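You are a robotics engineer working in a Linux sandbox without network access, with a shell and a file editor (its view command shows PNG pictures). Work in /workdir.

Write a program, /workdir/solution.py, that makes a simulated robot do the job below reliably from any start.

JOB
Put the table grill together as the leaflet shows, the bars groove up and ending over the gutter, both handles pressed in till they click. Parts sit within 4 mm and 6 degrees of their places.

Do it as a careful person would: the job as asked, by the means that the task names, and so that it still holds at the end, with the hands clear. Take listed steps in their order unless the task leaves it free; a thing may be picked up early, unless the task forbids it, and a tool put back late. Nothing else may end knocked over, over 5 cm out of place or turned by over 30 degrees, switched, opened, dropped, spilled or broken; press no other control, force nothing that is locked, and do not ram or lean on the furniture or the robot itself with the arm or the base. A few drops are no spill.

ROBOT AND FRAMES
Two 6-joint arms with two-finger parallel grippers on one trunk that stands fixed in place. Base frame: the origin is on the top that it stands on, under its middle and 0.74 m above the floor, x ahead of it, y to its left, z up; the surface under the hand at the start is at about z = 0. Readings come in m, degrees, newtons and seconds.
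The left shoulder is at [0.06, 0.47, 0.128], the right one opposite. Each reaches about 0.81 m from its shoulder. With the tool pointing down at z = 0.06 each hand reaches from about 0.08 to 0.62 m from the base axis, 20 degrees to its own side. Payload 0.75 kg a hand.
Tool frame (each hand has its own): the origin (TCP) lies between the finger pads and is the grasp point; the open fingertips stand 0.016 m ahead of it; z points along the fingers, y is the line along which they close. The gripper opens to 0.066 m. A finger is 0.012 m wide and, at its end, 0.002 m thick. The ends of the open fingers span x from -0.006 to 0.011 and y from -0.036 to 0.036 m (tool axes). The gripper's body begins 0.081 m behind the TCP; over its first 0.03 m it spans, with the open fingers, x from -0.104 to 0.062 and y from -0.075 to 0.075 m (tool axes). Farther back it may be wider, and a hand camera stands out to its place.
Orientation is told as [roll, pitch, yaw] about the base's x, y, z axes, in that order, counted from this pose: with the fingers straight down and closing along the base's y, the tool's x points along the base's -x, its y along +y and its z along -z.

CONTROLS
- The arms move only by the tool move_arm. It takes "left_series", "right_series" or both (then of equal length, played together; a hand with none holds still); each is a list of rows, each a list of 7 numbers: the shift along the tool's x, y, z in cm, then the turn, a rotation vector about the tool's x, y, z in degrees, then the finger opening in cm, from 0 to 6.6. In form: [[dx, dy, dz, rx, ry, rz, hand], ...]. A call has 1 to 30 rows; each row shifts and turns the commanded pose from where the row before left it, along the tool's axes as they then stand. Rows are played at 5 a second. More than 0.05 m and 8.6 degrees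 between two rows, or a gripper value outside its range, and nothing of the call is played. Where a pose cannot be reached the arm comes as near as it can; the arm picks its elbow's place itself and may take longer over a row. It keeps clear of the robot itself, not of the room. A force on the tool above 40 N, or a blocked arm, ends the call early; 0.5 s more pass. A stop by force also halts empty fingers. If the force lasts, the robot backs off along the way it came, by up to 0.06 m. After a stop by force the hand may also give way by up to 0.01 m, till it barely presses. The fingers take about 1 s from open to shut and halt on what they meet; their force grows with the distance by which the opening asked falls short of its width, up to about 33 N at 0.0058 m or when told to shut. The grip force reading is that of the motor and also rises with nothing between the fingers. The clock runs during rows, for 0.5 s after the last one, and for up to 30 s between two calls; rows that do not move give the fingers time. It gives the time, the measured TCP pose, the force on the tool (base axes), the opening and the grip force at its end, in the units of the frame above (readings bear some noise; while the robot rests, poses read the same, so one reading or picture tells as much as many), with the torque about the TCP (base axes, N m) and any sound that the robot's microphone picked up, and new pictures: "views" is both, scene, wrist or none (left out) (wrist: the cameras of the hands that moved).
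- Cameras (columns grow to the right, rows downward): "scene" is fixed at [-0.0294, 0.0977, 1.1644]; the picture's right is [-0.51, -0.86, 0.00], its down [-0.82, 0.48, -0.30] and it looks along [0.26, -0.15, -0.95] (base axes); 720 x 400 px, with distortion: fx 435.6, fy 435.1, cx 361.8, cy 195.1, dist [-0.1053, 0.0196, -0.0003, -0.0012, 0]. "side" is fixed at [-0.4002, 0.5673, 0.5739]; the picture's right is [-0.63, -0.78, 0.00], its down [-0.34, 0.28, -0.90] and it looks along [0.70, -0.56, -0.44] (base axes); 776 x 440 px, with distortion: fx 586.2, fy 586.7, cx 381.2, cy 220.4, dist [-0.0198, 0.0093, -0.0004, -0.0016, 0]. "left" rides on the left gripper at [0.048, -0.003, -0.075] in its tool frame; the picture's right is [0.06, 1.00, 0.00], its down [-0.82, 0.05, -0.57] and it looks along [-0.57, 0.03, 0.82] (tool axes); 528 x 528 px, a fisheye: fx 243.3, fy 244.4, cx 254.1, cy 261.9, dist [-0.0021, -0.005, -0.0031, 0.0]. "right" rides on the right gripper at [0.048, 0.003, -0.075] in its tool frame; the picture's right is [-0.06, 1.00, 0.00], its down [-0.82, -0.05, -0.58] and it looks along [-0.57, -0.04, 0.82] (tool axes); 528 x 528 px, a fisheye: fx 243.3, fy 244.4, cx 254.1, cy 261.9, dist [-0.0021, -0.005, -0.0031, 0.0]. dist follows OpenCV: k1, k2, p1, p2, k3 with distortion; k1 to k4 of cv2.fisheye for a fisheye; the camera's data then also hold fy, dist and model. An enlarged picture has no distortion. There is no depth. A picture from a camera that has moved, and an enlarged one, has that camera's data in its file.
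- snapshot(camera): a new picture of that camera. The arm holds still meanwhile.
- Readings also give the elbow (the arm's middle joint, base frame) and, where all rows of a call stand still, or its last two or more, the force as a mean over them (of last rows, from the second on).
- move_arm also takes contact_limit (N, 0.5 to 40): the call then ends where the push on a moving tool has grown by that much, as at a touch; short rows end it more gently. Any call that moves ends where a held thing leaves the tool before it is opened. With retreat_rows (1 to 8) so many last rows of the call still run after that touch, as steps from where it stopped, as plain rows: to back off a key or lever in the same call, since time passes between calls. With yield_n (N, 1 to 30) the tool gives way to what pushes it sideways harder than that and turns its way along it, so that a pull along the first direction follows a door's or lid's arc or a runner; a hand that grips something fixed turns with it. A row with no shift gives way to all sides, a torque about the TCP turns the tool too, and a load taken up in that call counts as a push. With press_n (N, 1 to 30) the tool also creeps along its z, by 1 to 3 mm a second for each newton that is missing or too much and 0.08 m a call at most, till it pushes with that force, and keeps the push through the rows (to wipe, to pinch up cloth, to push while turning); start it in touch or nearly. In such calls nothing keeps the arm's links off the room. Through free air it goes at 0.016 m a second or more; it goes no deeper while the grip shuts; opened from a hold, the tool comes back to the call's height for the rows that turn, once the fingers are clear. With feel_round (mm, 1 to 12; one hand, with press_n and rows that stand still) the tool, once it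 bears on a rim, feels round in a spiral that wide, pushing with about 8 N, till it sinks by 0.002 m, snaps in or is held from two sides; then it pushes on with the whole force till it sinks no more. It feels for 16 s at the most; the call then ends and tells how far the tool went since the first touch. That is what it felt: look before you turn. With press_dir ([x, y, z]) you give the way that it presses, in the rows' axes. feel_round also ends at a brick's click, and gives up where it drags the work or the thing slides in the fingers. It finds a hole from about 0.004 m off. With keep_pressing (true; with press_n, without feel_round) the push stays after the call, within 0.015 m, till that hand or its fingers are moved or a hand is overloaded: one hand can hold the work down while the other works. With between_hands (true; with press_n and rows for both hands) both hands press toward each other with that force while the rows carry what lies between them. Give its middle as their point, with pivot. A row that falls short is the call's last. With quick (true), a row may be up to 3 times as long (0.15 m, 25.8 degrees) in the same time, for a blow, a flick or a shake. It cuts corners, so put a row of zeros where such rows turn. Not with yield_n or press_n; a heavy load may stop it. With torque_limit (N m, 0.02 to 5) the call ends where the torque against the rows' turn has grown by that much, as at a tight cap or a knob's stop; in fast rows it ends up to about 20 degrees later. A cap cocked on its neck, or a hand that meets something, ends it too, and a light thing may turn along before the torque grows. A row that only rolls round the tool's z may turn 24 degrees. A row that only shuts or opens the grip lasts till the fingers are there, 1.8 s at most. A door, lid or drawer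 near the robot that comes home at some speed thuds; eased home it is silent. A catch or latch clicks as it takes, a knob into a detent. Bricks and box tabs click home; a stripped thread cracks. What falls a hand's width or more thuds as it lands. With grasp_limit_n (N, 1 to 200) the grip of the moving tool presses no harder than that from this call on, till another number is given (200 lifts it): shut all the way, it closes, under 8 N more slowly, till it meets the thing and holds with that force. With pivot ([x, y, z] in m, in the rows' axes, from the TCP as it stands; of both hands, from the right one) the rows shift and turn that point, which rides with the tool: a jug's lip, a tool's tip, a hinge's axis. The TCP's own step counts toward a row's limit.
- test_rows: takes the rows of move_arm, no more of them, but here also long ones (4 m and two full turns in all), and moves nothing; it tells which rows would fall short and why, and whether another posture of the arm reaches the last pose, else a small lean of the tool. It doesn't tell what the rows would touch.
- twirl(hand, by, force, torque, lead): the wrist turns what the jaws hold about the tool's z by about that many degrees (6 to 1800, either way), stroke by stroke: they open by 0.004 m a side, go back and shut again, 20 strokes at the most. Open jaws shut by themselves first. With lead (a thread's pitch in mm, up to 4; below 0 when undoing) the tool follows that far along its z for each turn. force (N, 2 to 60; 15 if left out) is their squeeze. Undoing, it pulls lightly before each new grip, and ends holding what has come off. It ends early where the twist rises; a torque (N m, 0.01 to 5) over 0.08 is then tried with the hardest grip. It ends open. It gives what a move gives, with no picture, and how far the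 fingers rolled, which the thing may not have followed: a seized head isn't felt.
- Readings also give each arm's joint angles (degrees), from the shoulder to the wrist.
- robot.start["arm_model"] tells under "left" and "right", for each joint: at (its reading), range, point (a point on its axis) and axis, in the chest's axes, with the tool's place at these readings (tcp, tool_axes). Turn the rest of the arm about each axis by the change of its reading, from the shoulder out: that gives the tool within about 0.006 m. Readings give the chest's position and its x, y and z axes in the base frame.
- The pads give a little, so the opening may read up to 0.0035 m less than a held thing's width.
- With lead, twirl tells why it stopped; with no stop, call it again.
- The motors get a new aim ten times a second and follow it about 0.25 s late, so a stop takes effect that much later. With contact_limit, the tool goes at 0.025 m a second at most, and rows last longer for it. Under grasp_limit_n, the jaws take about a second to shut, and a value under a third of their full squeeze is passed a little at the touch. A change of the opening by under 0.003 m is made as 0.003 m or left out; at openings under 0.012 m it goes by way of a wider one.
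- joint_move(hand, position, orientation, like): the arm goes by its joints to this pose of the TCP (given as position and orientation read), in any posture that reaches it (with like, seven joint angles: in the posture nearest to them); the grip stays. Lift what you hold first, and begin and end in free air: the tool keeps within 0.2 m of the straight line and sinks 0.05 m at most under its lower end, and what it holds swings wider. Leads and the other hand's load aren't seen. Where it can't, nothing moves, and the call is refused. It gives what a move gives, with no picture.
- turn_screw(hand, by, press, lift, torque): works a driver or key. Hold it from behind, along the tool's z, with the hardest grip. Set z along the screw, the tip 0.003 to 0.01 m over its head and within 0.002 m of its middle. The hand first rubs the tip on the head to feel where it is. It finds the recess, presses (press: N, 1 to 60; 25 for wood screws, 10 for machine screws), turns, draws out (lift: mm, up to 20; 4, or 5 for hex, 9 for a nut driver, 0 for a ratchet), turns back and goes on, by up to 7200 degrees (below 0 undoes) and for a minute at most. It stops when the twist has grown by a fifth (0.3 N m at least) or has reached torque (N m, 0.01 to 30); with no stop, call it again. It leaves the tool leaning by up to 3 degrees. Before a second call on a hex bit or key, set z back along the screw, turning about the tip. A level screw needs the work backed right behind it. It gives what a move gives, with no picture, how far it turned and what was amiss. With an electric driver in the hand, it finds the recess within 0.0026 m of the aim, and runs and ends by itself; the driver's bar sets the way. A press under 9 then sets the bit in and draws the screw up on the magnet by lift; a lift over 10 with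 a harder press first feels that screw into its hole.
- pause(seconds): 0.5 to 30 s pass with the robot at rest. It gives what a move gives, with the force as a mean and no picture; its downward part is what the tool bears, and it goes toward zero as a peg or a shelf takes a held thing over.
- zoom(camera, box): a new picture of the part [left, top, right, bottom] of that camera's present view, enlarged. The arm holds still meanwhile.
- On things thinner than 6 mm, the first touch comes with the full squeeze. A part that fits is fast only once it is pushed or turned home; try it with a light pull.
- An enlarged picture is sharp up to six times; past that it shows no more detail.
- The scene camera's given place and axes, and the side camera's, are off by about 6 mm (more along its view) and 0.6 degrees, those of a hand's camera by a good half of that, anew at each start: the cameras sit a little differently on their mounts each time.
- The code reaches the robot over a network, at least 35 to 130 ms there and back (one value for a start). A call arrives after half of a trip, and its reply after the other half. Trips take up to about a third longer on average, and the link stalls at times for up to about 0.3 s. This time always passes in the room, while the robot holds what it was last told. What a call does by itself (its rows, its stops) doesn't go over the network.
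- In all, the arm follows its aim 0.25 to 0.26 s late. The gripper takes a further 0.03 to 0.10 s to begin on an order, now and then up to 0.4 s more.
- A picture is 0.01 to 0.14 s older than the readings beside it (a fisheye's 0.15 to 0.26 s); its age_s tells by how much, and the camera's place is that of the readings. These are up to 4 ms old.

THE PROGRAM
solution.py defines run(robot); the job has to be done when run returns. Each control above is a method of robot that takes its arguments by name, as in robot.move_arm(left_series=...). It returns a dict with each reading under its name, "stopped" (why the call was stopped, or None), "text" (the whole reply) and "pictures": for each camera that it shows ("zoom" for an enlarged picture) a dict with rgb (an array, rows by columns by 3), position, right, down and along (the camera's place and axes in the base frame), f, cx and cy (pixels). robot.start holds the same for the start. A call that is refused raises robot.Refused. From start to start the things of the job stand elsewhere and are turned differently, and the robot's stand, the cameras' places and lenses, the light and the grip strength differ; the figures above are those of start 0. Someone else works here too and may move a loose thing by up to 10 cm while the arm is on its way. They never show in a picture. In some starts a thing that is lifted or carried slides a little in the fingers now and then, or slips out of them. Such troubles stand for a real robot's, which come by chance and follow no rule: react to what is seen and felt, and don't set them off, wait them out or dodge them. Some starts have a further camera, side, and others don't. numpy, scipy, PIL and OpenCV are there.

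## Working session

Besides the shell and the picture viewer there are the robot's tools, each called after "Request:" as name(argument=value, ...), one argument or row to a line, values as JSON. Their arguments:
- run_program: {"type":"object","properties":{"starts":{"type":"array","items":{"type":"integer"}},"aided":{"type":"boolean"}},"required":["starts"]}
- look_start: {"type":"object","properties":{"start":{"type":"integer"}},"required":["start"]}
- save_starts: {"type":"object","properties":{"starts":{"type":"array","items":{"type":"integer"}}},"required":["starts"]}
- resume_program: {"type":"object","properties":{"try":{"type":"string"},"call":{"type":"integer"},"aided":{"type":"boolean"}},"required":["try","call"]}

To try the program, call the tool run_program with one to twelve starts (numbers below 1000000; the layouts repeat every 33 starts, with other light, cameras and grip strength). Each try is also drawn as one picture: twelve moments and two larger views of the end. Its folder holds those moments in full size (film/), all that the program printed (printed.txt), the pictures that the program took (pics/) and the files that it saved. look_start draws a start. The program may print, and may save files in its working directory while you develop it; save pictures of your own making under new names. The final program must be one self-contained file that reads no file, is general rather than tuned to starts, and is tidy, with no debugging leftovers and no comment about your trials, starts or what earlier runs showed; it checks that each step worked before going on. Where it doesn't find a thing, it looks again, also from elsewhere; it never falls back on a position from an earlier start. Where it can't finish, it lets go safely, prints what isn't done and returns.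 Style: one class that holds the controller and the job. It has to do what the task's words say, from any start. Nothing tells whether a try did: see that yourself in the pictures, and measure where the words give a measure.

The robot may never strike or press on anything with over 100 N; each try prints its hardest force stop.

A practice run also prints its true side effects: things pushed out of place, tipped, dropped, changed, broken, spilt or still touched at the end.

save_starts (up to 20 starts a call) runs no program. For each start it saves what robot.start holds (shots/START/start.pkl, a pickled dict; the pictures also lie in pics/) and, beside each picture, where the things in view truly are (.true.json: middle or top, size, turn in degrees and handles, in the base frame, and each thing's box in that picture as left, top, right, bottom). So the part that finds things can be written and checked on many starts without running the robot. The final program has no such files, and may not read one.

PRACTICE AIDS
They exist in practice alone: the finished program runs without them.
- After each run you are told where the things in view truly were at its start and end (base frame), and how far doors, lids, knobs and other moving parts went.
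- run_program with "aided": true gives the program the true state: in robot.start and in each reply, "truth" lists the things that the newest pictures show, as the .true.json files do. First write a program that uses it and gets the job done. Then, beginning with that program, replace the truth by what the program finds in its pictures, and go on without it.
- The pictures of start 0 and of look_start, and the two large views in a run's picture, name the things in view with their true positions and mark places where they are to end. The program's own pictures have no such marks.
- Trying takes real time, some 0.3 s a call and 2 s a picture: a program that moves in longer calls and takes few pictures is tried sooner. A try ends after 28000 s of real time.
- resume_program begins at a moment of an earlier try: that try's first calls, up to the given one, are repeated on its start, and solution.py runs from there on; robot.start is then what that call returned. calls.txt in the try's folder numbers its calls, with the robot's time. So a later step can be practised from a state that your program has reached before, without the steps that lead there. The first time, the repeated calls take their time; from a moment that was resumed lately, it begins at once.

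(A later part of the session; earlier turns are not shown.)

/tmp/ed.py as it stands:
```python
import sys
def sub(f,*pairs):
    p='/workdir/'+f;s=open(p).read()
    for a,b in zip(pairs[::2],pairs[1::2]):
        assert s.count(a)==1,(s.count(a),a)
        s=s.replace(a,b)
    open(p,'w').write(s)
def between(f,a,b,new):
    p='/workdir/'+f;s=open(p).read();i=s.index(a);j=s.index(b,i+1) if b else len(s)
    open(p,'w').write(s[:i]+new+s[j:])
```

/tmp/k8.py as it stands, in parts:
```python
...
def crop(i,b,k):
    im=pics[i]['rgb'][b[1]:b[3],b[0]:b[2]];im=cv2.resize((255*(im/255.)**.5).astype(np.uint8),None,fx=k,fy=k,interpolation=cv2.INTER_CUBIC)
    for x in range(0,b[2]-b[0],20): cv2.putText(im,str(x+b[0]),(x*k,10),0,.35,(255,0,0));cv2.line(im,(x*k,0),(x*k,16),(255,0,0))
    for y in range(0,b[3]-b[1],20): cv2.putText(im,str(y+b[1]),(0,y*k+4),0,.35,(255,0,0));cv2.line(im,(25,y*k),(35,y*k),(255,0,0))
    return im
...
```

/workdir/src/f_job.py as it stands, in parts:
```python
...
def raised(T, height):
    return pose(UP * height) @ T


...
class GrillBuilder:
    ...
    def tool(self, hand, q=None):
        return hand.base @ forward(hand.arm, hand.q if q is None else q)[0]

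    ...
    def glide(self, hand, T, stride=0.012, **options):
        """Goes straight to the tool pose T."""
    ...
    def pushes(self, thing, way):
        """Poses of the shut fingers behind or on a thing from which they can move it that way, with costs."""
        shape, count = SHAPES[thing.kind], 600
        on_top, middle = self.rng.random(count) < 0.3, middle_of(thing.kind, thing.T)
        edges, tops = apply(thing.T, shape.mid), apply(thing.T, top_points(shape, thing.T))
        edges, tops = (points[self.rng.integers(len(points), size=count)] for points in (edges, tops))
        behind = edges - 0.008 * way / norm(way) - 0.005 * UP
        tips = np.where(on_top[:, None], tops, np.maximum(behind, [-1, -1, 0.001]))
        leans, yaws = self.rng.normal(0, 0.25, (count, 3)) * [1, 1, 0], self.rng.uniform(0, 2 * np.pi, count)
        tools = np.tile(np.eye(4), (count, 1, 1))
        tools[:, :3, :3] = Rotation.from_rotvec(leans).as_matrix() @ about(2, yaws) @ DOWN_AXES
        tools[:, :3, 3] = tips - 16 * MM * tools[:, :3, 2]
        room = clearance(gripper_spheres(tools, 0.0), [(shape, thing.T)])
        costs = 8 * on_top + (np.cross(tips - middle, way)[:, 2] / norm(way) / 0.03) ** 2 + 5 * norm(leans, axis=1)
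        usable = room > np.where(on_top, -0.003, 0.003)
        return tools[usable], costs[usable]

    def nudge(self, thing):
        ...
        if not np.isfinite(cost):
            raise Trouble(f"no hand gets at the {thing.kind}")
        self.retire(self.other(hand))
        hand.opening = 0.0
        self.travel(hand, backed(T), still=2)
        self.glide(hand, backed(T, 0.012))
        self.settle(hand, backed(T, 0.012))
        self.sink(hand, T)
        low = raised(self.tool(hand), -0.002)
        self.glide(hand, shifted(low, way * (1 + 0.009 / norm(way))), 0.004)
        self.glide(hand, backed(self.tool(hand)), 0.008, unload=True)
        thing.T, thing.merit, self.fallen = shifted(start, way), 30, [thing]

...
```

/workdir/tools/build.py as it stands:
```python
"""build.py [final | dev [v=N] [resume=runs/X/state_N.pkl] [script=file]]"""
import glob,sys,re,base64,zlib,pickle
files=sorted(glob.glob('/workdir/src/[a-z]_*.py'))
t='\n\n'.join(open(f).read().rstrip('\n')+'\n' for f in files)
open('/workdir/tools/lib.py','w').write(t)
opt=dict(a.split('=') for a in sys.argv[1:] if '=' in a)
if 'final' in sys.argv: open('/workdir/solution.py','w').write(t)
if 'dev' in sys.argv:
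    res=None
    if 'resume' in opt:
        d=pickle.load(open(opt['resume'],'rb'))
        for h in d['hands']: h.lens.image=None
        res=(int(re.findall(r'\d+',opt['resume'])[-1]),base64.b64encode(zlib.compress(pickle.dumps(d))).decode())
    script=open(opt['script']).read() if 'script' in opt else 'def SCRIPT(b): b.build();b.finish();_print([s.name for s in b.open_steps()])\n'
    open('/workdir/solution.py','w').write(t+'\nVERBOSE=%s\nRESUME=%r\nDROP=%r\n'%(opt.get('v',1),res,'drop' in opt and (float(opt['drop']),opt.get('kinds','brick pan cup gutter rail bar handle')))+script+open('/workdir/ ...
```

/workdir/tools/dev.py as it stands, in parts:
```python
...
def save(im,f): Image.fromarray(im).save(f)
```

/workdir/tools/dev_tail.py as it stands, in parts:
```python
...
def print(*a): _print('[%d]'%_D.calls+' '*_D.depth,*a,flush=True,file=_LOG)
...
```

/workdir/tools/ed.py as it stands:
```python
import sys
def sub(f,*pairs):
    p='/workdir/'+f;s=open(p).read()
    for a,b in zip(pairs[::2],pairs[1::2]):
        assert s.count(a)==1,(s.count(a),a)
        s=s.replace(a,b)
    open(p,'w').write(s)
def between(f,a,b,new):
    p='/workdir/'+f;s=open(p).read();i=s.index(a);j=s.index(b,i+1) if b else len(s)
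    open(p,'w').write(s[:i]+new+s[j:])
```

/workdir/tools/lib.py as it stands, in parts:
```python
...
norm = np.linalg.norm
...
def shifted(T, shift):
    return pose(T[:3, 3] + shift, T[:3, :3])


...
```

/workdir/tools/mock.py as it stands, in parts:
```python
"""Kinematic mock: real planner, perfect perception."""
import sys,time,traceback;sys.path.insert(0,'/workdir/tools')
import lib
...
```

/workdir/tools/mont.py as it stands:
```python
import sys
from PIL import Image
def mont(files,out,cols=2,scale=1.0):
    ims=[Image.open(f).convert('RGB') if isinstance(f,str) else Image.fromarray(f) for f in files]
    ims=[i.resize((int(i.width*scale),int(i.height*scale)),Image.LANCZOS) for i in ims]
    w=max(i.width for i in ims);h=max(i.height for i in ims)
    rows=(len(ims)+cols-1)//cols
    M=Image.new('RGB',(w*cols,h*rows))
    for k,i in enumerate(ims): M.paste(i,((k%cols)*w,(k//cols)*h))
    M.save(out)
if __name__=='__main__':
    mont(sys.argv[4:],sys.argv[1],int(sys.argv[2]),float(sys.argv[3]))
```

Request:
run_program(
  starts=[2],
  aided=true,
)

```text
start 2: the program ran to its end; ended at 451 s after 210 calls; force stops 0; side effects: none; picture: runs/031_start2/film.png
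truly, at the start (base frame, m): grill firebox middle [0.267, 0.077, 0.051], turned -178.0 degrees; fire brick middle [0.383, -0.112, 0.01], turned 2.0 degrees; fire brick middle [0.307, -0.185, 0.01], turned 2.0 degrees; ember pan middle [0.179, -0.295, 0.01], turned -178.0 degrees; grease cup middle [0.48, 0.019, 0.017], turned -44.0 degrees; grease gutter middle [0.48, -0.297, 0.009], turned -176.0 degrees; notched rail middle [0.426, 0.392, 0.002], turned -90.0 degrees; notched rail middle [0.51, 0.4, 0.02], turned -90.0 degrees; grooved grill bar middle [0.259, 0.59, 0.009], turned -163.0 degrees; grooved grill bar middle [0.315, 0.457, 0.019], turned -90.0 degrees; grooved grill bar middle [0.315, 0.419, 0.019], turned -90.0 degrees; grooved grill bar middle [0.571, 0.363, 0.009], turned 15.0 degrees; grooved grill bar middle [0.315, 0.343, 0.019], turned -90.0 degrees; grooved grill bar middle [0.315, 0.305, 0.019], turned -90.0 degrees; wooden grill handle middle [0.525, 0.231, 0.007], turned 91.0 degrees; wooden grill handle middle [0.555, 0.021, 0.007], turned 177.0 degrees
truly, at the end (base frame, m): grill firebox middle [0.267, 0.077, 0.051], turned -178.0 degrees; fire brick middle [0.392, -0.111, 0.01], turned 1.0 degrees; fire brick middle [0.3, -0.185, 0.01], turned 1.0 degrees; ember pan middle [0.179, -0.295, 0.01], turned -178.0 degrees; grease cup middle [0.453, -0.049, 0.017], turned -43.0 degrees; grease gutter middle [0.496, -0.296, 0.009], turned -176.0 degrees; notched rail middle [0.421, 0.384, 0.002], turned -88.0 degrees; notched rail middle [0.51, 0.4, 0.02], turned -90.0 degrees; grooved grill bar middle [0.259, 0.59, 0.009], turned -163.0 degrees; grooved grill bar middle [0.315, 0.457, 0.019], turned -90.0 degrees; grooved grill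 bar middle [0.315, 0.419, 0.019], turned -90.0 degrees; grooved grill bar middle [0.571, 0.363, 0.009], turned 15.0 degrees; grooved grill bar middle [0.315, 0.343, 0.019], turned -90.0 degrees; grooved grill bar middle [0.315, 0.305, 0.019], turned -90.0 degrees; wooden grill handle middle [0.525, 0.231, 0.007], turned 91.0 degrees; wooden grill handle middle [0.525, -0.008, 0.007], turned -170.0 degrees
```

```bash
cd /workdir; grep -E "RESULT|TROUBLE|sink|END|TEXT" runs/031_start2/dev.txt | cut -c1-200
```

```text
[61]  sink left 1.6
[68] RESULT rail any meant [ -5.9 -10.4   0. ] got [-2.4 -7.4 -0.2] [0.1 2.3 1.5]
[80]  sink left 1.4
[87] RESULT rail top meant [-12.   -0.4   0. ] got [-4.  -0.2  0.2] [-0.4  0.6  0.1]
[100]  sink right 1.9
[111] TROUBLE the brick is not where it was seen  ['inspect']
[111] RESULT brick 1 the brick is not where it was seen
[122]  sink right -3.8
[129] RESULT brick any meant [12.   0.4  0. ] got [10.5  3.2 -0.8] [ 0.8  0.1 -0.2]
[147]  sink right 2.1
[156] RESULT handle top meant [-27.9 -41.5   0. ] got [-18.8 -28.5   3.2] [-0.3  3.2 -0.3]
[167]  sink right -0.1
[176] RESULT handle any meant [ -6.5 -10.1   0. ] got [-10.7  -9.4   0.7] [-0.9  2.7 11.1]
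[185]  sink right 0.3
[192] RESULT gutter top meant [12.   0.9  0. ] got [16.3  1.9 -0.7] [-0.1 -0.2 -0. ]
[202]  sink right 1.7
[209] RESULT pan top meant [-6.3 10.2  0. ] got [-0.3 -0.4 -0.2] [-0.1 -0.1  0.1]
[210] END sim 451 real 457
```

```bash
cd /workdir; awk -F'[][]' '$2>=88 && $2<=130' runs/031_start2/dev.txt | cut -c1-210; ls runs/031_start2/o01[01]*
```

```text
[94]   fit refit/brick n=2 sup 0.88/0.91/0.83 firm 0.78 cnt 153 d [1.1 1.  0.8] [ 1.1 -2.  -0.5] truth-fit [-1.6  0.5  0.9]  others 
[94] nudge brick
[100]  sink right 1.9
[111]   fit refit/brick n=2 sup 0.63/0.67/0.58 firm 0.12 cnt 121 d [-0.4 -0.1  0.1] [-0.1 -0.1 -0. ] truth-fit [41.3  2.9  0.9]  others [0.63, 0.63, 0.63, 0.63, 0.61, 0.6]
[111] TROUBLE the brick is not where it was seen  ['inspect']
[111] RESULT brick 1 the brick is not where it was seen
[116]   fit refit/brick n=2 sup 0.83/0.86/0.75 firm 0.79 cnt 129 d [-0.8 -0.5 -0.1] [0.2 0.5 0.4] truth-fit [-1.6  3.2  0.4]  others 
[116] nudge brick
[122]  sink right -3.8
[129]   fit refit/brick n=2 sup 0.82/0.84/0.77 firm 0.81 cnt 135 d [-1.5  2.9 -6.2] [ 0.8  0.3 -0.2] truth-fit [-2.2  2.   1.2]  others [0.82, 0.82, 0.82, 0.82, 0.75, 0.61]
[129] RESULT brick any meant [12.   0.4  0. ] got [10.5  3.2 -0.8] [ 0.8  0.1 -0.2]
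runs/031_start2/o0111_refit_brick.jpg
runs/031_start2/o0116_refit_brick.jpg
```

```bash
cd /workdir; cat > /tmp/p2.py <<'E'
import sys;sys.path.insert(0,'/workdir/tools')
from ed import *
sub('src/f_job.py','''        usable = room > np.where(on_top, -0.003, 0.003)
''','''        usable = room > np.where(on_top, -0.003, 0.003)
        tools[on_top, 2, 3] -= 0.005
''','''        low = raised(self.tool(hand), -0.002)
        self.glide(hand, shifted(low, way * (1 + 0.009 / norm(way))), 0.004)
''','''        self.glide(hand, shifted(T, way * (1 + 0.009 / norm(way))), 0.004)
''')
E
python3 /tmp/p2.py; ls runs/030_start13/film; python3 -c "
from PIL import Image
im=Image.open('/workdir/runs/030_start13/film.png');print(im.size)
w,h=im.size;im.crop((0,int(h*.6),w,h)).save('/tmp/f13.png')"
```

```text
00_0s.png
01_48s.png
02_95s.png
03_143s.png
04_205s.png
05_290s.png
06_406s.png
07_567s.png
08_780s.png
09_917s.png
10_1074s.png
11_1236s.png
(1280, 1000)
```

View /tmp/f13.png

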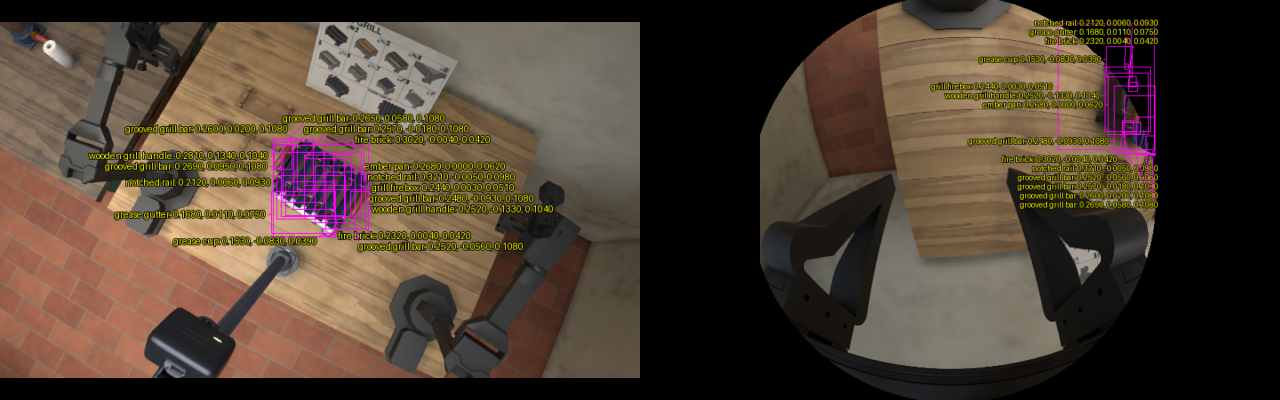

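```bash
cd /workdir; ls *.png *.jpg /tmp/*leaf* /tmp/lf* 2>/dev/null; ls tools; for r in runs/00[1-9]*; do echo $r $(ls $r/pics 2>/dev/null | wc -l) $(ls $r/pics 2>/dev/null | grep -c zoom); done; grep -il leaflet tools/*.py
```

```text
/tmp/leaf1.png
/tmp/leaf2.png
/tmp/leaf3.png
build.py
collect.py
dev.py
dev_tail.py
ed.py
fitdims.py
layouts.py
lib.py
mock.py
models0.py
mont.py
redo.py
sumrun.py
t_survey.py
truth.py
runs/002_start0 24 16
runs/003_start0 38 30
runs/004_start0 98 0
runs/005_start0 72 58
runs/005_start2 72 58
runs/006_start1 74 60
runs/006_start12 74 60
runs/006_start13 76 62
runs/006_start19 74 60
runs/006_start3 72 58
runs/006_start4 70 56
runs/006_start5 74 60
runs/007_start2 72 28
runs/008_start0 8 0
runs/009_start0 20 10
tools/lib.py
tools/mock.py
tools/t_survey.py
```

```bash
cd /workdir; python3 -c "
from PIL import Image
for i in (1,2,3): print(Image.open('/tmp/leaf%d.png'%i).size)"; ls runs/008_start0/pics runs/009_start0/pics
```

```text
(1476, 1107)
(1600, 615)
(1500, 575)
runs/008_start0/pics:
000_left.json
000_left.png
000_right.json
000_right.png
000_scene.json
000_scene.png
000_side.json
000_side.png

runs/009_start0/pics:
000_left.json
000_left.png
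000_right.json
000_right.png
000_scene.json
000_scene.png
000_side.json
000_side.png
121_right.json
121_right.png
122_zoom.json
122_zoom.png
123_zoom.json
123_zoom.png
124_zoom.json
124_zoom.png
125_zoom.json
125_zoom.png
126_zoom.json
126_zoom.png
```

View /tmp/leaf3.png

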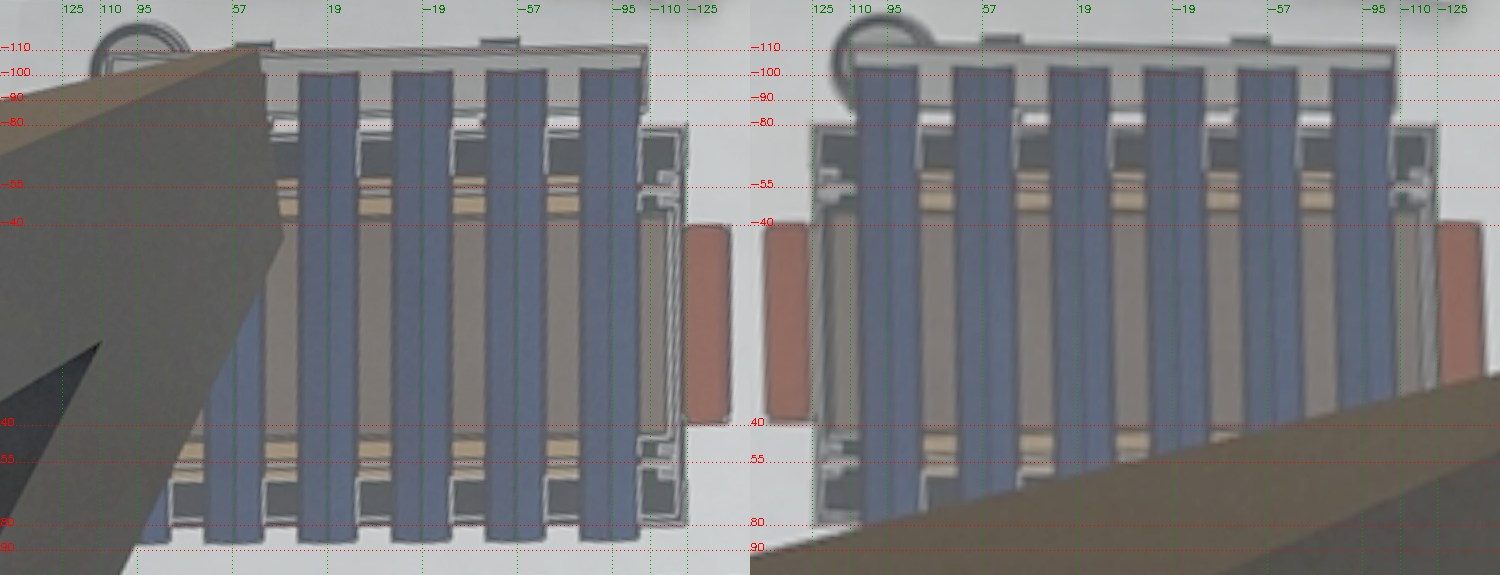

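```bash
cd /workdir; python3 tools/build.py dev v=2 drop=0.25
```

```text
(no output)
```

Request:
run_program(
  starts=[1,2,4,8,9,12],
  aided=true,
)

```text
start 1: the program ran to its end; ended at 2565 s after 1331 calls; force stops 13, the hardest at 44 N; side effects: none; picture: runs/032_start1/film.png
truly, at the start (base frame, m): grill firebox middle [0.311, 0.049, 0.051], turned 178.0 degrees; fire brick middle [0.188, -0.161, 0.01], turned -10.0 degrees; fire brick middle [0.416, -0.264, 0.01], turned -91.0 degrees; ember pan middle [0.256, -0.384, 0.01], turned 78.0 degrees; grease cup middle [0.592, -0.317, 0.017], turned -88.0 degrees; grease gutter middle [0.516, -0.212, 0.009], turned -89.0 degrees; notched rail middle [0.442, 0.314, 0.015], turned -90.0 degrees; notched rail middle [0.51, 0.3, 0.02], turned -90.0 degrees; grooved grill bar middle [0.315, 0.395, 0.019], turned -90.0 degrees; grooved grill bar middle [0.315, 0.357, 0.019], turned -90.0 degrees; grooved grill bar middle [0.315, 0.319, 0.019], turned -90.0 degrees; grooved grill bar middle [0.615, 0.361, 0.009], turned 16.0 degrees; grooved grill bar middle [0.315, 0.243, 0.019], turned -90.0 degrees; grooved grill bar middle [0.315, 0.205, 0.019], turned -90.0 degrees; wooden grill handle middle [0.525, 0.043, 0.04], turned -90.0 degrees; wooden grill handle middle [0.536, 0.103, 0.007], turned -154.0 degrees
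truly, at the end (base frame, m): grill firebox middle [0.313, 0.05, 0.051], turned 178.0 degrees; fire brick middle [0.31, -0.008, 0.042], turned -2.0 degrees; fire brick middle [0.313, 0.063, 0.042], turned 178.0 degrees; ember pan middle [0.311, 0.026, 0.062], turned -3.0 degrees; grease cup middle [0.22, 0.135, 0.039], turned -115.0 degrees; grease gutter middle [0.316, 0.128, 0.075], turned -2.0 degrees; notched rail middle [0.314, 0.083, 0.093], turned 178.0 degrees; notched rail middle [0.31, -0.027, 0.098], turned 178.0 degrees; grooved grill bar middle [0.218, 0.041, 0.108], turned 178.0 degrees; grooved grill bar middle [0.256, 0.037, 0.108], turned 178.0 degrees; grooved grill bar middle [0.294, 0.037, 0.108], turned -2.0 degrees; grooved grill bar middle [0.408, 0.034, 0.108], turned -2.0 degrees; grooved grill bar middle [0.332, 0.035, 0.108], turned -2.0 degrees; grooved grill bar middle [0.37, 0.034, 0.108], turned 178.0 degrees; wooden grill handle middle [0.446, 0.023, 0.105], turned -2.0 degrees; wooden grill handle middle [0.178, 0.033, 0.104], turned 178.0 degrees
['handle 1']

start 2: the program ran to its end; ended at 1251 s after 557 calls; force stops 0; side effects: none; picture: runs/032_start2/film.png
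truly, at the start (base frame, m): grill firebox middle [0.267, 0.077, 0.051], turned -178.0 degrees; fire brick middle [0.383, -0.112, 0.01], turned 2.0 degrees; fire brick middle [0.307, -0.185, 0.01], turned 2.0 degrees; ember pan middle [0.179, -0.295, 0.01], turned -178.0 degrees; grease cup middle [0.48, 0.019, 0.017], turned -44.0 degrees; grease gutter middle [0.48, -0.297, 0.009], turned -176.0 degrees; notched rail middle [0.426, 0.392, 0.002], turned -90.0 degrees; notched rail middle [0.51, 0.4, 0.02], turned -90.0 degrees; grooved grill bar middle [0.259, 0.59, 0.009], turned -163.0 degrees; grooved grill bar middle [0.315, 0.457, 0.019], turned -90.0 degrees; grooved grill bar middle [0.315, 0.419, 0.019], turned -90.0 degrees; grooved grill bar middle [0.571, 0.363, 0.009], turned 15.0 degrees; grooved grill bar middle [0.315, 0.343, 0.019], turned -90.0 degrees; grooved grill bar middle [0.315, 0.305, 0.019], turned -90.0 degrees; wooden grill handle middle [0.525, 0.231, 0.007], turned 91.0 degrees; wooden grill handle middle [0.555, 0.021, 0.007], turned 177.0 degrees
truly, at the end (base frame, m): grill firebox middle [0.266, 0.087, 0.051], turned 179.0 degrees; fire brick middle [0.265, 0.1, 0.042], turned -1.0 degrees; fire brick middle [0.263, 0.03, 0.042], turned 179.0 degrees; ember pan middle [0.264, 0.056, 0.079], turned -4.0 degrees; grease cup middle [0.48, 0.019, 0.017], turned -44.0 degrees; grease gutter middle [0.48, -0.297, 0.009], turned -176.0 degrees; notched rail middle [0.426, 0.392, 0.002], turned -90.0 degrees; notched rail middle [0.51, 0.4, 0.02], turned -90.0 degrees; grooved grill bar middle [0.259, 0.59, 0.009], turned -163.0 degrees; grooved grill bar middle [0.315, 0.457, 0.019], turned -90.0 degrees; grooved grill bar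 middle [0.315, 0.419, 0.019], turned -90.0 degrees; grooved grill bar middle [0.571, 0.363, 0.009], turned 15.0 degrees; grooved grill bar middle [0.315, 0.343, 0.019], turned -90.0 degrees; grooved grill bar middle [0.315, 0.305, 0.019], turned -90.0 degrees; wooden grill handle middle [0.525, 0.231, 0.007], turned 91.0 degrees; wooden grill handle middle [0.555, 0.021, 0.007], turned 177.0 degrees
['brick 2', 'ember pan', 'grease cup', 'gutter', 'upper rail', 'lower rail', 'bar 1', 'bar 2', 'bar 3', 'bar 4', 'bar 5', 'bar 6', 'handle 1', 'handle 2']

start 4: the program ran to its end; ended at 1788 s after 945 calls; force stops 0; side effects: none; picture: runs/032_start4/film.png
truly, at the start (base frame, m): grill firebox middle [0.33, 0.029, 0.051], turned -88.0 degrees; fire brick middle [0.34, -0.19, 0.01], turned 2.0 degrees; fire brick middle [0.337, -0.284, 0.01], turned -12.0 degrees; ember pan middle [0.358, -0.478, 0.01], turned 69.0 degrees; grease cup middle [0.58, -0.268, 0.017], turned 99.0 degrees; grease gutter middle [0.5, -0.196, 0.009], turned 92.0 degrees; notched rail middle [0.46, 0.3, 0.02], turned -90.0 degrees; notched rail middle [0.549, 0.313, 0.015], turned -99.0 degrees; grooved grill bar middle [0.347, 0.448, 0.007], turned -48.0 degrees; grooved grill bar middle [0.315, 0.357, 0.019], turned -90.0 degrees; grooved grill bar middle [0.315, 0.319, 0.019], turned -90.0 degrees; grooved grill bar middle [0.315, 0.281, 0.019], turned -90.0 degrees; grooved grill bar middle [0.315, 0.243, 0.019], turned -90.0 degrees; grooved grill bar middle [0.315, 0.205, 0.019], turned -90.0 degrees; wooden grill handle middle [0.525, 0.043, 0.04], turned -90.0 degrees; wooden grill handle middle [0.548, 0.131, 0.007], turned 19.0 degrees
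truly, at the end (base frame, m): grill firebox middle [0.33, 0.03, 0.051], turned -88.0 degrees; fire brick middle [0.389, 0.03, 0.042], turned 92.0 degrees; fire brick middle [0.318, 0.03, 0.042], turned 92.0 degrees; ember pan middle [0.353, 0.032, 0.062], turned -89.0 degrees; grease cup middle [0.251, -0.068, 0.039], turned 132.0 degrees; grease gutter middle [0.254, 0.027, 0.075], turned -88.0 degrees; notched rail middle [0.408, 0.031, 0.098], turned 92.0 degrees; notched rail middle [0.297, 0.029, 0.093], turned -88.0 degrees; grooved grill bar middle [0.347, -0.065, 0.108], turned -89.0 degrees; grooved grill bar middle [0.341, 0.125, 0.108], turned -89.0 degrees; grooved grill bar middle [0.341, 0.087, 0.108], turned -89.0 degrees; grooved grill bar middle [0.341, 0.049, 0.108], turned -89.0 degrees; grooved grill bar middle [0.343, 0.011, 0.108], turned 91.0 degrees; grooved grill bar middle [0.345, -0.027, 0.108], turned -89.0 degrees; wooden grill handle middle [0.357, -0.104, 0.104], turned -88.0 degrees; wooden grill handle middle [0.349, 0.164, 0.104], turned -88.0 degrees
[]

start 8: the program ran to its end; ended at 1767 s after 897 calls; force stops 0; side effects: none; picture: runs/032_start8/film.png
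truly, at the start (base frame, m): grill firebox middle [0.233, 0.04, 0.051], turned -86.0 degrees; fire brick middle [0.27, -0.15, 0.01], turned 0.0 degrees; fire brick middle [0.148, -0.224, 0.01], turned -4.0 degrees; ember pan middle [0.299, -0.377, 0.01], turned -161.0 degrees; grease cup middle [0.662, -0.119, 0.017], turned 37.0 degrees; grease gutter middle [0.497, -0.194, 0.009], turned -92.0 degrees; notched rail middle [0.4, 0.362, 0.02], turned -84.0 degrees; notched rail middle [0.487, 0.366, 0.015], turned -85.0 degrees; grooved grill bar middle [0.239, 0.526, 0.007], turned -115.0 degrees; grooved grill bar middle [0.265, 0.407, 0.019], turned -90.0 degrees; grooved grill bar middle [0.265, 0.369, 0.019], turned -90.0 degrees; grooved grill bar middle [0.265, 0.331, 0.019], turned -90.0 degrees; grooved grill bar middle [0.265, 0.293, 0.019], turned -90.0 degrees; grooved grill bar middle [0.265, 0.255, 0.019], turned -90.0 degrees; wooden grill handle middle [0.414, 0.144, 0.007], turned -130.0 degrees; wooden grill handle middle [0.432, -0.026, 0.007], turned 162.0 degrees
truly, at the end (base frame, m): grill firebox middle [0.233, 0.04, 0.051], turned -86.0 degrees; fire brick middle [0.291, 0.043, 0.042], turned -86.0 degrees; fire brick middle [0.219, 0.039, 0.042], turned 94.0 degrees; ember pan middle [0.255, 0.04, 0.062], turned -86.0 degrees; grease cup middle [0.159, -0.061, 0.039], turned 26.0 degrees; grease gutter middle [0.157, 0.036, 0.075], turned 94.0 degrees; notched rail middle [0.2, 0.037, 0.093], turned -86.0 degrees; notched rail middle [0.311, 0.045, 0.098], turned 94.0 degrees; grooved grill bar middle [0.253, -0.055, 0.108], turned 94.0 degrees; grooved grill bar middle [0.242, 0.097, 0.108], turned 94.0 degrees; grooved grill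 bar middle [0.242, 0.135, 0.108], turned -86.0 degrees; grooved grill bar middle [0.246, 0.059, 0.108], turned 94.0 degrees; grooved grill bar middle [0.25, 0.021, 0.108], turned 94.0 degrees; grooved grill bar middle [0.251, -0.017, 0.108], turned 94.0 degrees; wooden grill handle middle [0.265, -0.093, 0.104], turned 94.0 degrees; wooden grill handle middle [0.247, 0.175, 0.104], turned 94.0 degrees
[]

start 9: the program ran to its end; ended at 2815 s after 1394 calls; force stops 0; side effects: none; picture: runs/032_start9/film.png
truly, at the start (base frame, m): grill firebox middle [0.299, 0.013, 0.051], turned 171.0 degrees; fire brick middle [0.215, -0.205, 0.01], turned 2.0 degrees; fire brick middle [0.324, -0.294, 0.01], turned 0.0 degrees; ember pan middle [0.389, -0.408, 0.01], turned -9.0 degrees; grease cup middle [0.443, -0.186, 0.017], turned -148.0 degrees; grease gutter middle [0.555, -0.179, 0.009], turned 106.0 degrees; notched rail middle [0.44, 0.287, 0.015], turned -89.0 degrees; notched rail middle [0.51, 0.3, 0.02], turned -90.0 degrees; grooved grill bar middle [0.453, 0.504, 0.009], turned -66.0 degrees; grooved grill bar middle [0.315, 0.357, 0.019], turned -90.0 degrees; grooved grill bar middle [0.315, 0.319, 0.019], turned -90.0 degrees; grooved grill bar middle [0.315, 0.281, 0.019], turned -90.0 degrees; grooved grill bar middle [0.315, 0.243, 0.019], turned -90.0 degrees; grooved grill bar middle [0.315, 0.205, 0.019], turned -90.0 degrees; wooden grill handle middle [0.613, 0.237, 0.008], turned -80.0 degrees; wooden grill handle middle [0.575, 0.373, 0.007], turned -93.0 degrees
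truly, at the end (base frame, m): grill firebox middle [0.299, 0.013, 0.051], turned 171.0 degrees; fire brick middle [0.291, -0.044, 0.042], turned 171.0 degrees; fire brick middle [0.301, 0.025, 0.042], turned -9.0 degrees; ember pan middle [0.294, -0.013, 0.084], turned 171.0 degrees; grease cup middle [0.443, -0.186, 0.017], turned -148.0 degrees; grease gutter middle [0.555, -0.179, 0.009], turned 106.0 degrees; notched rail middle [0.44, 0.287, 0.015], turned -89.0 degrees; notched rail middle [0.51, 0.3, 0.02], turned -90.0 degrees; grooved grill bar middle [0.453, 0.504, 0.009], turned -66.0 degrees; grooved grill bar middle [0.315, 0.357, 0.019], turned -90.0 degrees; grooved grill bar middle [0.315, 0.319, 0.019], turned -90.0 degrees; grooved grill bar middle [0.315, 0.281, 0.019], turned -90.0 degrees; grooved grill bar middle [0.313, 0.238, 0.025], turned -90.0 degrees; grooved grill bar middle [0.314, 0.205, 0.019], turned -90.0 degrees; wooden grill handle middle [0.613, 0.237, 0.008], turned -80.0 degrees; wooden grill handle middle [0.575, 0.373, 0.007], turned -93.0 degrees
['brick 1', 'brick 2', 'ember pan', 'grease cup', 'gutter', 'upper rail', 'lower rail', 'bar 1', 'bar 2', 'bar 3', 'bar 4', 'bar 5', 'bar 6', 'handle 1', 'handle 2']

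start 12: the program ran to its end; ended at 5140 s after 2500 calls; force stops 0; side effects: none; picture: runs/032_start12/film.png
truly, at the start (base frame, m): grill firebox middle [0.266, 0.028, 0.051], turned 1.0 degrees; fire brick middle [0.36, -0.161, 0.01], turned 0.0 degrees; fire brick middle [0.286, -0.235, 0.01], turned -3.0 degrees; ember pan middle [0.411, -0.418, 0.01], turned -78.0 degrees; grease cup middle [0.553, -0.041, 0.017], turned 38.0 degrees; grease gutter middle [0.544, -0.228, 0.009], turned -85.0 degrees; notched rail middle [0.433, 0.376, 0.015], turned -93.0 degrees; notched rail middle [0.51, 0.35, 0.02], turned -90.0 degrees; grooved grill bar middle [0.592, 0.41, 0.009], turned 16.0 degrees; grooved grill bar middle [0.226, 0.489, 0.009], turned 146.0 degrees; grooved grill bar middle [0.315, 0.369, 0.019], turned -90.0 degrees; grooved grill bar middle [0.315, 0.331, 0.019], turned -90.0 degrees; grooved grill bar middle [0.422, 0.175, 0.009], turned 92.0 degrees; grooved grill bar middle [0.315, 0.255, 0.019], turned -90.0 degrees; wooden grill handle middle [0.525, 0.093, 0.04], turned -90.0 degrees; wooden grill handle middle [0.6, 0.072, 0.016], turned 180.0 degrees
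truly, at the end (base frame, m): grill firebox middle [0.262, 0.031, 0.051], turned -3.0 degrees; fire brick middle [0.264, 0.088, 0.042], turned -3.0 degrees; fire brick middle [0.263, 0.018, 0.042], turned 177.0 degrees; ember pan middle [0.263, 0.05, 0.062], turned -3.0 degrees; grease cup middle [0.353, -0.057, 0.039], turned 125.0 degrees; grease gutter middle [0.257, -0.045, 0.075], turned 177.0 degrees; notched rail middle [0.267, 0.118, 0.053], turned 176.0 degrees; notched rail middle [0.51, 0.35, 0.02], turned -90.0 degrees; grooved grill bar middle [0.592, 0.41, 0.009], turned 16.0 degrees; grooved grill bar middle [0.226, 0.489, 0.009], turned 146.0 degrees; grooved grill bar middle [0.315, 0.369, 0.019], turned -90.0 degrees; grooved grill bar middle [0.319, 0.331, 0.019], turned -90.0 degrees; grooved grill bar middle [0.422, 0.175, 0.009], turned 92.0 degrees; grooved grill bar middle [0.315, 0.274, 0.021], turned -109.0 degrees; wooden grill handle middle [0.525, 0.093, 0.04], turned -90.0 degrees; wooden grill handle middle [0.6, 0.072, 0.016], turned 180.0 degrees
['brick 1', 'brick 2', 'ember pan', 'grease cup', 'gutter', 'upper rail', 'lower rail', 'bar 1', 'bar 2', 'bar 3', 'bar 4', 'bar 5', 'bar 6', 'handle 1', 'handle 2']
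```

```bash
cd /workdir; for s in 2 9; do python3 tools/sumrun.py 032_start$s | cut -c1-190 | head -24; grep DROP runs/032_start$s/dev.txt; done
```

```text
== 032_start2
 calibrate[50] STOCK t=116
 brick 1[80] (rai:0.54 bar:0.40 n=20) R4 s-1  [ 0.4 0.4 -0.6] [-1. -0.1 -0. ] t=169
 brick 2[114] R4 s-0  [-0.1 -0.5 -0.6] [ 0.8 -0.2 -0.1] t=237
 calibrate[443] R0 
     DROP pan [260.1 28.8 230.7] 
     !![132] the pan has slipped out of the fingers  install travel _2   STOCK 
     !![147] no place to see the brick from  check_grill go_and_look STOCK 
     strays 4s [('1.69'  ([266. 27. 74.6])) ('1.57'  ([255.2 27.3 81.9])) ('1.33'  ([239.2 27.2 81.1])) ('1.27'  ([287.4 27.1 87. ]))] truth [( ([265. 29. 85.]) 13)] (bri:0.53! bar:0.40 pan:
     !![195] the brick had to be pushed free  pick R20 
     !![214] the fingers did not close on the brick as they should  close_on 
     !![224] the brick is not where it was seen  inspect STOCK (han:0.53 bri:0.54! bar:0.40 n=19) Linf s-0 
     !![258] the brick had to be pushed free  pick 
     !![269] the brick is not where it was seen  inspect STOCK (bri:0.53! bar:0.39 n=19) Linf s-1 
     !![305] the brick had to be pushed free  pick STOCK (han:0.54! bri:0.53! bar:0.43 n=19) 
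     !![335] the brick is not where it was seen  inspect STOCK 
     strays 3s [('1.36'  ([ 400.4 -417.3 8.2])) ('1.35'  ([251.6 82.6 86.1])) ('1.28'  ([402.9 602.4 5.2])) ('1.21'  ([504.1 583. 36.2]))] truth [( ([269. 20. 42.]) 0)] (han:0.56! bar:0.44 b
     !![379] the fingers did not close on the brick as they should  close_on R17 R17 
     !![403] the fingers did not close on the brick as they should  close_on STOCK t=1015
 END sim 1[557] 
     strays 3s [('1.38'  ([ 398.7 -415. 14.5])) ('1.24'  ([529.3 587.9 24.1])) ('1.23'  ([403. 600.2 4.9])) ('1.23'  ([379.7 581.4 38.4]))] truth [( ([263. 30. 42.]) 0)] 
     !![447] the brick is not where it was seen  inspect 
     !![453] the brick is not where it was seen  inspect 
     !![458] the brick is not where it was seen  inspect 
[130]  DROP pan [260.1  28.8 230.7]
== 032_start9
 calibrate[51] STOCK t=114
 brick 1[82] (bar:0.40 n=20) R2 s-0  [ 0.2 0.1 -0.5] [-2.4 -0. -0. ] t=166
 brick 2[121] R2 s3 s-0  [-0.8 -0.6 -0.8] [ 0.7 -0.2 -0.1] t=232
 calibrate[514] R0 
     DROP pan [296.7 -9.7 132.2] 
     !![141] the pan has slipped out of the fingers  install travel _2   STOCK (pan:0.47! han:0.55! han:0.53 bar:0.40 n=20) 
     !![186] the pan is not where it was seen  inspect STOCK (pan:0.47! han:0.54 han:0.54! bar:0.38 n=20) Linf s-2 
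     !![228] the pan had to be pushed free  pick STOCK (pan:0.47! han:0.57! bar:0.41 n=20) Linf s-2 
     !![273] the pan had to be pushed free  pick 
     !![283] the pan is not where it was seen  inspect STOCK (pan:0.47! han:0.55! bar:0.38 n=20) 
     !![317] the pan is not where it was seen  inspect STOCK (pan:0.46! han:0.56! han:0.54 bar:0.39 n=20) 
     !![355] the pan is not where it was seen  inspect STOCK 
     strays 4s [('1.52'  ([293.6 -9.9 75.4])) ('1.17'  ([272.5 -4.5 25.2])) ('1.13'  ([321.1 -12.8 42.4])) ('1.07'  ([271. -6.5 58.2]))] truth [( ([294. -13. 84.]) 13)] (han:0.59! bri:0.62! 
     !![401] the brick is not where it was seen  inspect STOCK 
     strays 2s [('1.40'  ([230.1 461.3 48. ])) ('1.34'  ([230.2 429.3 47. ])) ('1.32'  ([232. 498.2 26.6])) ('1.24'  ([231.3 521.6 36.5]))] truth [( ([301. 25. 42.]) 0)] 
     !![425] the brick is not where it was seen  inspect (pan:0.46! han:0.55! bar:0.38 bri:1.34! n=20) L16 
     !![445] the fingers did not close on the brick as they should  close_on 
     !![453] the brick is not where it was seen  inspect STOCK (han:0.55! bri:0.58! bri:0.47! bar:0.38 n=19) 
     !![488] the brick is not where it was seen  inspect STOCK t=1074
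 calibrate[601] 
     strays 3s [('1.41'  ([230.7 447.9 44. ])) ('1.38'  ([232. 494.6 27.8])) ('1.10'  ([103.9 254.8 1.7])) ('1.08'  ([ 92.6 -142.7 26.1]))] truth [( ([291. -44. 42.]) 0) ( ([301. 25. 42.]) 0
     !![521] the brick is not where it was seen  inspect 
     !![525] the brick is not where it was seen  inspect 
[139]  DROP pan [296.7  -9.7 132.2]
```

```bash
cd /workdir; awk -F'[][]' '$2>=130 && $2<=200' runs/032_start2/dev.txt | cut -c1-200; echo; awk -F'[][]' '$2>=139 && $2<=230' runs/032_start9/dev.txt | cut -c1-200; ls runs/032_start2/o01[4-9]* runs/032_start9/o0[12][0-9]*pan*
```

```text
[130]  DROP pan [260.1  28.8 230.7]
[132]  TROUBLE the pan has slipped out of the fingers  ['install', 'travel', '_follow2', '_play2', 'play']
[132] ember pan: the pan has slipped out of the fingers
[134] take_stock 
[134]  check_grill 
[142]     fit sits/brick n=2 sup 0.27/0.36/0.15 firm 0.19 cnt 76 d [ 1.6 -0.1  1. ] [ 0.6  0.7 -0.4] truth-fit [-2.6  2.5 -0.4]
[147]   TROUBLE no place to see the brick from  ['check_grill', 'go_and_look']
[147] ember pan: no place to see the brick from
[147] take_stock 
[147]  check_grill 
[153]     fit sits/brick n=2 sup 0.26/0.36/0.14 firm 0.22 cnt 74 d [ 0.3  0.3 -0.3] [-0.2  0.   0.1] truth-fit [-1.5  1.6  0.8]
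[160]     fit sits/brick n=2 sup 0.27/0.21/0.35 firm 0.25 cnt 92 d [ 0.5 -0.4  0.1] [1.  0.3 0.4] truth-fit [-1.8  2.8  0.4]
[173]  seek 
[173]   strays 4s [('1.69', array([266. ,  27. ,  74.6])), ('1.57', array([255.2,  27.3,  81.9])), ('1.33', array([239.2,  27.2,  81.1])), ('1.27', array([287.4,  27.1,  87. ]))] truth [(array([265., 
[179]     fit refit/pan n=2 sup 0.75/0.76/0.74 firm 0.69 cnt 370 d [ 0. -0.  0.] [-0.  0. -0.] truth-fit [-0.8  2.1 -0.6]  others [0.91, 0.91, 0.75, 0.75, 0.75, 0.75]
[179] take_stock  bri:0.53! bar:0.40 pan:1.69! n=20 saved t=401 real 488
[179] pick brick 2
[186]    fit refit/brick n=2 sup 0.81/0.84/0.75 firm 0.74 cnt 130 d [  7.7  -9.2 -16. ] [ 1.  -2.5  0.4] truth-fit [-138.9  446.1   48. ]  others [0.81, 0.81, 0.65, 0.59, 0.57, 0.55]
[186]  plan_pick brick brick 2 left cost inf at [-20.  -0.  -3.] z [0. 0. 1.]
[186]  nudge brick
[193]   sink right -0.0
[195]  TROUBLE the brick had to be pushed free  ['pick']
[195] brick 2: the brick had to be pushed free
[196] pick brick 2

[139]  DROP pan [296.7  -9.7 132.2]
[141]  TROUBLE the pan has slipped out of the fingers  ['install', 'travel', '_follow2', '_play2', 'play']
[141] ember pan: the pan has slipped out of the fingers
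[143] take_stock 
[143]  check_grill 
[150]     fit sits/brick n=2 sup 0.22/0.19/0.32 firm 0.21 cnt 81 d [ 1.2 -0.8  0. ] [-0.8 -0.3 -0.9] truth-fit [-0.2 -2.   0.8]
[156]     fit sits/brick n=2 sup 0.48/0.53/0.39 firm 0.48 cnt 78 d [0.5 0.3 0.2] [-0.   0.1  0.3] truth-fit [ 0.6 -2.8  0.7]
[156]     fit sits/brick n=2 sup 0.30/0.51/0.11 firm 0.23 cnt 45 d [ 0.1  0.5 -0.6] [-0.1 -0.7 -0.6] truth-fit [ 1.7 -3.2  1.1]
[176] take_stock  pan:0.47! han:0.55! han:0.53 bar:0.40 n=20 saved t=334 real 442
[176] pick ember pan
[186]    fit refit/pan n=3 sup 0.55/0.58/0.65/0.40 firm 0.27 cnt 286 d [-2.8  1.6  4.7] [4.  0.7 0. ] truth-fit [ -94.  -671.6   40.8]  others [0.59, 0.58, 0.58, 0.55, 0.5, 0.49]
[186]  TROUBLE the pan is not where it was seen  ['inspect']
[186] ember pan: the pan is not where it was seen
[186] take_stock 
[186]  check_grill 
[191]     fit sits/brick n=2 sup 0.34/0.15/0.55 firm 0.32 cnt 99 d [ 0.8 -0.6  0.1] [-1.6 -0.2  0. ] truth-fit [ 0.6 -3.   0.7]
[196]     fit sits/brick n=2 sup 0.47/0.47/0.48 firm 0.34 cnt 101 d [0.8 0.1 0.5] [ 0.7 -0.5  0. ] truth-fit [ 0.8 -2.9  0.4]
[196]     fit sits/brick n=2 sup 0.25/0.39/0.19 firm 0.19 cnt 78 d [ 1.  -0.5 -0.1] [-0.2  0.3  1.3] truth-fit [ 1.1 -2.7  0.5]
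[215] take_stock  pan:0.47! han:0.54 han:0.54! bar:0.38 n=20 saved t=417 real 549
[215] pick ember pan
[220]    fit refit/pan n=2 sup 0.78/0.83/0.71 firm 0.28 cnt 124 d [-1.3  0.1  0.3] [ 0.  -0.1  0.1] truth-fit [ -36.7 -679.4   43.1]  others [0.8, 0.78, 0.78, 0.65, 0.62, 0.6]
[220]  plan_pick pan ember pan left cost inf at [-50.  -44.6  21.5] z [ 0. -0. -1.]
[220]  nudge pan
[226]   sink left -1.9
[228]  TROUBLE the pan had to be pushed free  ['pick']
[228] ember pan: the pan had to be pushed free
[229] take_stock 
[229]  check_grill 
runs/032_start2/o0179_refit_pan.jpg
runs/032_start2/o0186_refit_brick.jpg
runs/032_start9/o0127_refit_pan.jpg
runs/032_start9/o0131_reach_for_pan.jpg
runs/032_start9/o0186_refit_pan.jpg
runs/032_start9/o0220_refit_pan.jpg
runs/032_start9/o0264_refit_pan.jpg
runs/032_start9/o0283_refit_pan.jpg
```

```bash
cd /workdir; python3 tools/mont.py /tmp/ph1.jpg 1 0.6 runs/032_start2/o0186_refit_brick.jpg runs/032_start9/o0220_refit_pan.jpg runs/032_start9/o043*_refit_brick.jpg runs/032_start2/o0179_refit_pan.jpg; python3 tools/sumrun.py 032_start12 | cut -c1-190 | head -32; grep DROP runs/032_start12/dev.txt
```

```text
== 032_start12
 calibrate[50] STOCK t=111
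 calibrate[84] (han:0.52 bar:0.48 n=20) R4 
     !![58] the brick has gone  reach_for STOCK t=188
 calibrate[127] (han:0.49! bri:0.85! bar:0.48 n=20) R4 
     DROP brick [ 216.8 -291.7 49.3] 
     !![99] the brick has slipped out of the fingers  install travel _2   STOCK t=281
 brick 1[163] (han:0.53! bri:0.85! bar:0.48 n=20) R5 s-0  [ 1. 0.8 -0.7] [-0.7 0. -0.1] t=340
 brick 2[197] R4 s0  [-1.4 -0.2 -0.8] [ 1.6 0.2 -0. ] t=397
 ember pan[274] R0 
     DROP pan [ 410.5 -270.3 118. ] <heard: thud> 
     !![213] the pan has slipped out of the fingers  install travel _2   STOCK (pan:0.78! han:0.53! bar:0.49 n=20) R0 s-0  [ 1.5 -0. 0.3] [-0.2 0.2 0. ] t=555
 grease cup[312] R2 s-1  [-0. -0.1 -0.2] [0.8 0.3 0.3] t=622
 gutter[395] R0 
     DROP gutter [ 543.4 -230.7 48.9] 
     !![335] the gutter has slipped out of the fingers  install travel _2   STOCK (han:0.51! gut:0.71! bar:0.48 n=20) R0 s0  [-1.4 0.5 -0.6] [-0.1 0. 0.1] t=794
 calibrate[954] L0 
     DROP rail [260.8 116.6 165. ] 
     !![415] the rail has slipped out of the fingers  install travel _2   STOCK (bar:0.71! han:0.52! rai:0.45! bar:0.48 n=20) 
     !![447] the rail is not where it was seen  inspect STOCK 
     strays 5s [('1.36'  ([ 600.3 -585.8 11.7])) ('1.33'  ([252.5 90.7 71.1])) ('1.31'  ([259.6 90.1 96. ])) ('1.29'  ([231.2 89.8 88.3]))] truth [( ([259. 118. 80.]) 13)] 
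     !![477] the rail is not where it was seen  inspect (bar:0.71! han:0.51! bar:0.48 rai:1.33! n=20) L13 
     !![502] the hand is held back  0.6 -6.   7.1 -1.2 -0.3  0.2 lag  0.5  0.9  1.2  0.5 -0.1  0.5 F  1.6 -5.4 25.3 q -59.6   9.7 107.6 -12.3   STOCK 
     strays 5s [('1.34'  ([ 594.3 -586. 11.2])) ('1.34'  ([259.2 89.5 78.7])) ('1.31'  ([235.6 88.7 87.6])) ('1.27'  ([ 558.7 -585.1 12.9]))] truth [( ([259. 123. 80.]) 20)] (bar:0.71! han:0
     !![554] the rail had to be pushed free  pick L11 
     !![573] the fingers did not close on the rail as they should  close_on L23 
     !![584] the hand is held back  5.8 -3.7 12.7 -1.9 -0.5  1.  lag -1.   1.7  0.5  0.5 -0.2  0.4 F  3.8 -1.8 14.7 q -55.   19.2  93.7 -23.9   STOCK (bar:0.71! han:0.52! gut:0.55! rai:0.50!
     !![641] the fingers did not close on the gutter as they should  close_on Linf s0 
     !![662] the gutter had to be pushed free  pick STOCK 
     strays 6s [('1.66'  ([259.7 -36.8 90.6])) ('1.57'  ([255.3 -39.2 80.4])) ('1.40'  ([285.1 -39.8 79. ])) ('1.40'  ([284.8 -40.8 69.6]))] truth [( ([261. -38. 75.]) 0)] (bar:0.72! han:0.5
     !![714] the cup is not where it was seen  inspect STOCK 
     strays 2s [('1.61'  ([341.5 -35.9 96.8])) ('1.58'  ([352.3 -40.2 72.3])) ('1.45'  ([186.6 663.7 14.2])) ('1.40'  ([312.9 -34.9 108.2]))] truth [( ([357. -45. 39.]) 0)] (bar:0.72! han:0.
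[97]  DROP brick [ 216.8 -291.7   49.3]
[211]  DROP pan [ 410.5 -270.3  118. ]
[333]  DROP gutter [ 543.4 -230.7   48.9]
[413]  DROP rail [260.8 116.6 165. ]Traceback (most recent call last):
  File "/workdir/tools/sumrun.py", line 20, in <module>
    print(' %s[%s] %s %s'%(s.split(' saved')[0].replace('build_in ','') if s[0]=='b' else s[:9],n,' '.join(cur),re.findall(r't=\d+|sim.*',s)[-1]));cur=[]
    ~~~~~^^^^^^^^^^^^^^^^^^^^^^^^^^^^^^^^^^^^^^^^^^^^^^^^^^^^^^^^^^^^^^^^^^^^^^^^^^^^^^^^^^^^^^^^^^^^^^^^^^^^^^^^^^^^^^^^^^^^^^^^^^^^^^^^^^^^^^^^^
BrokenPipeError: [Errno 32] Broken pipe
```

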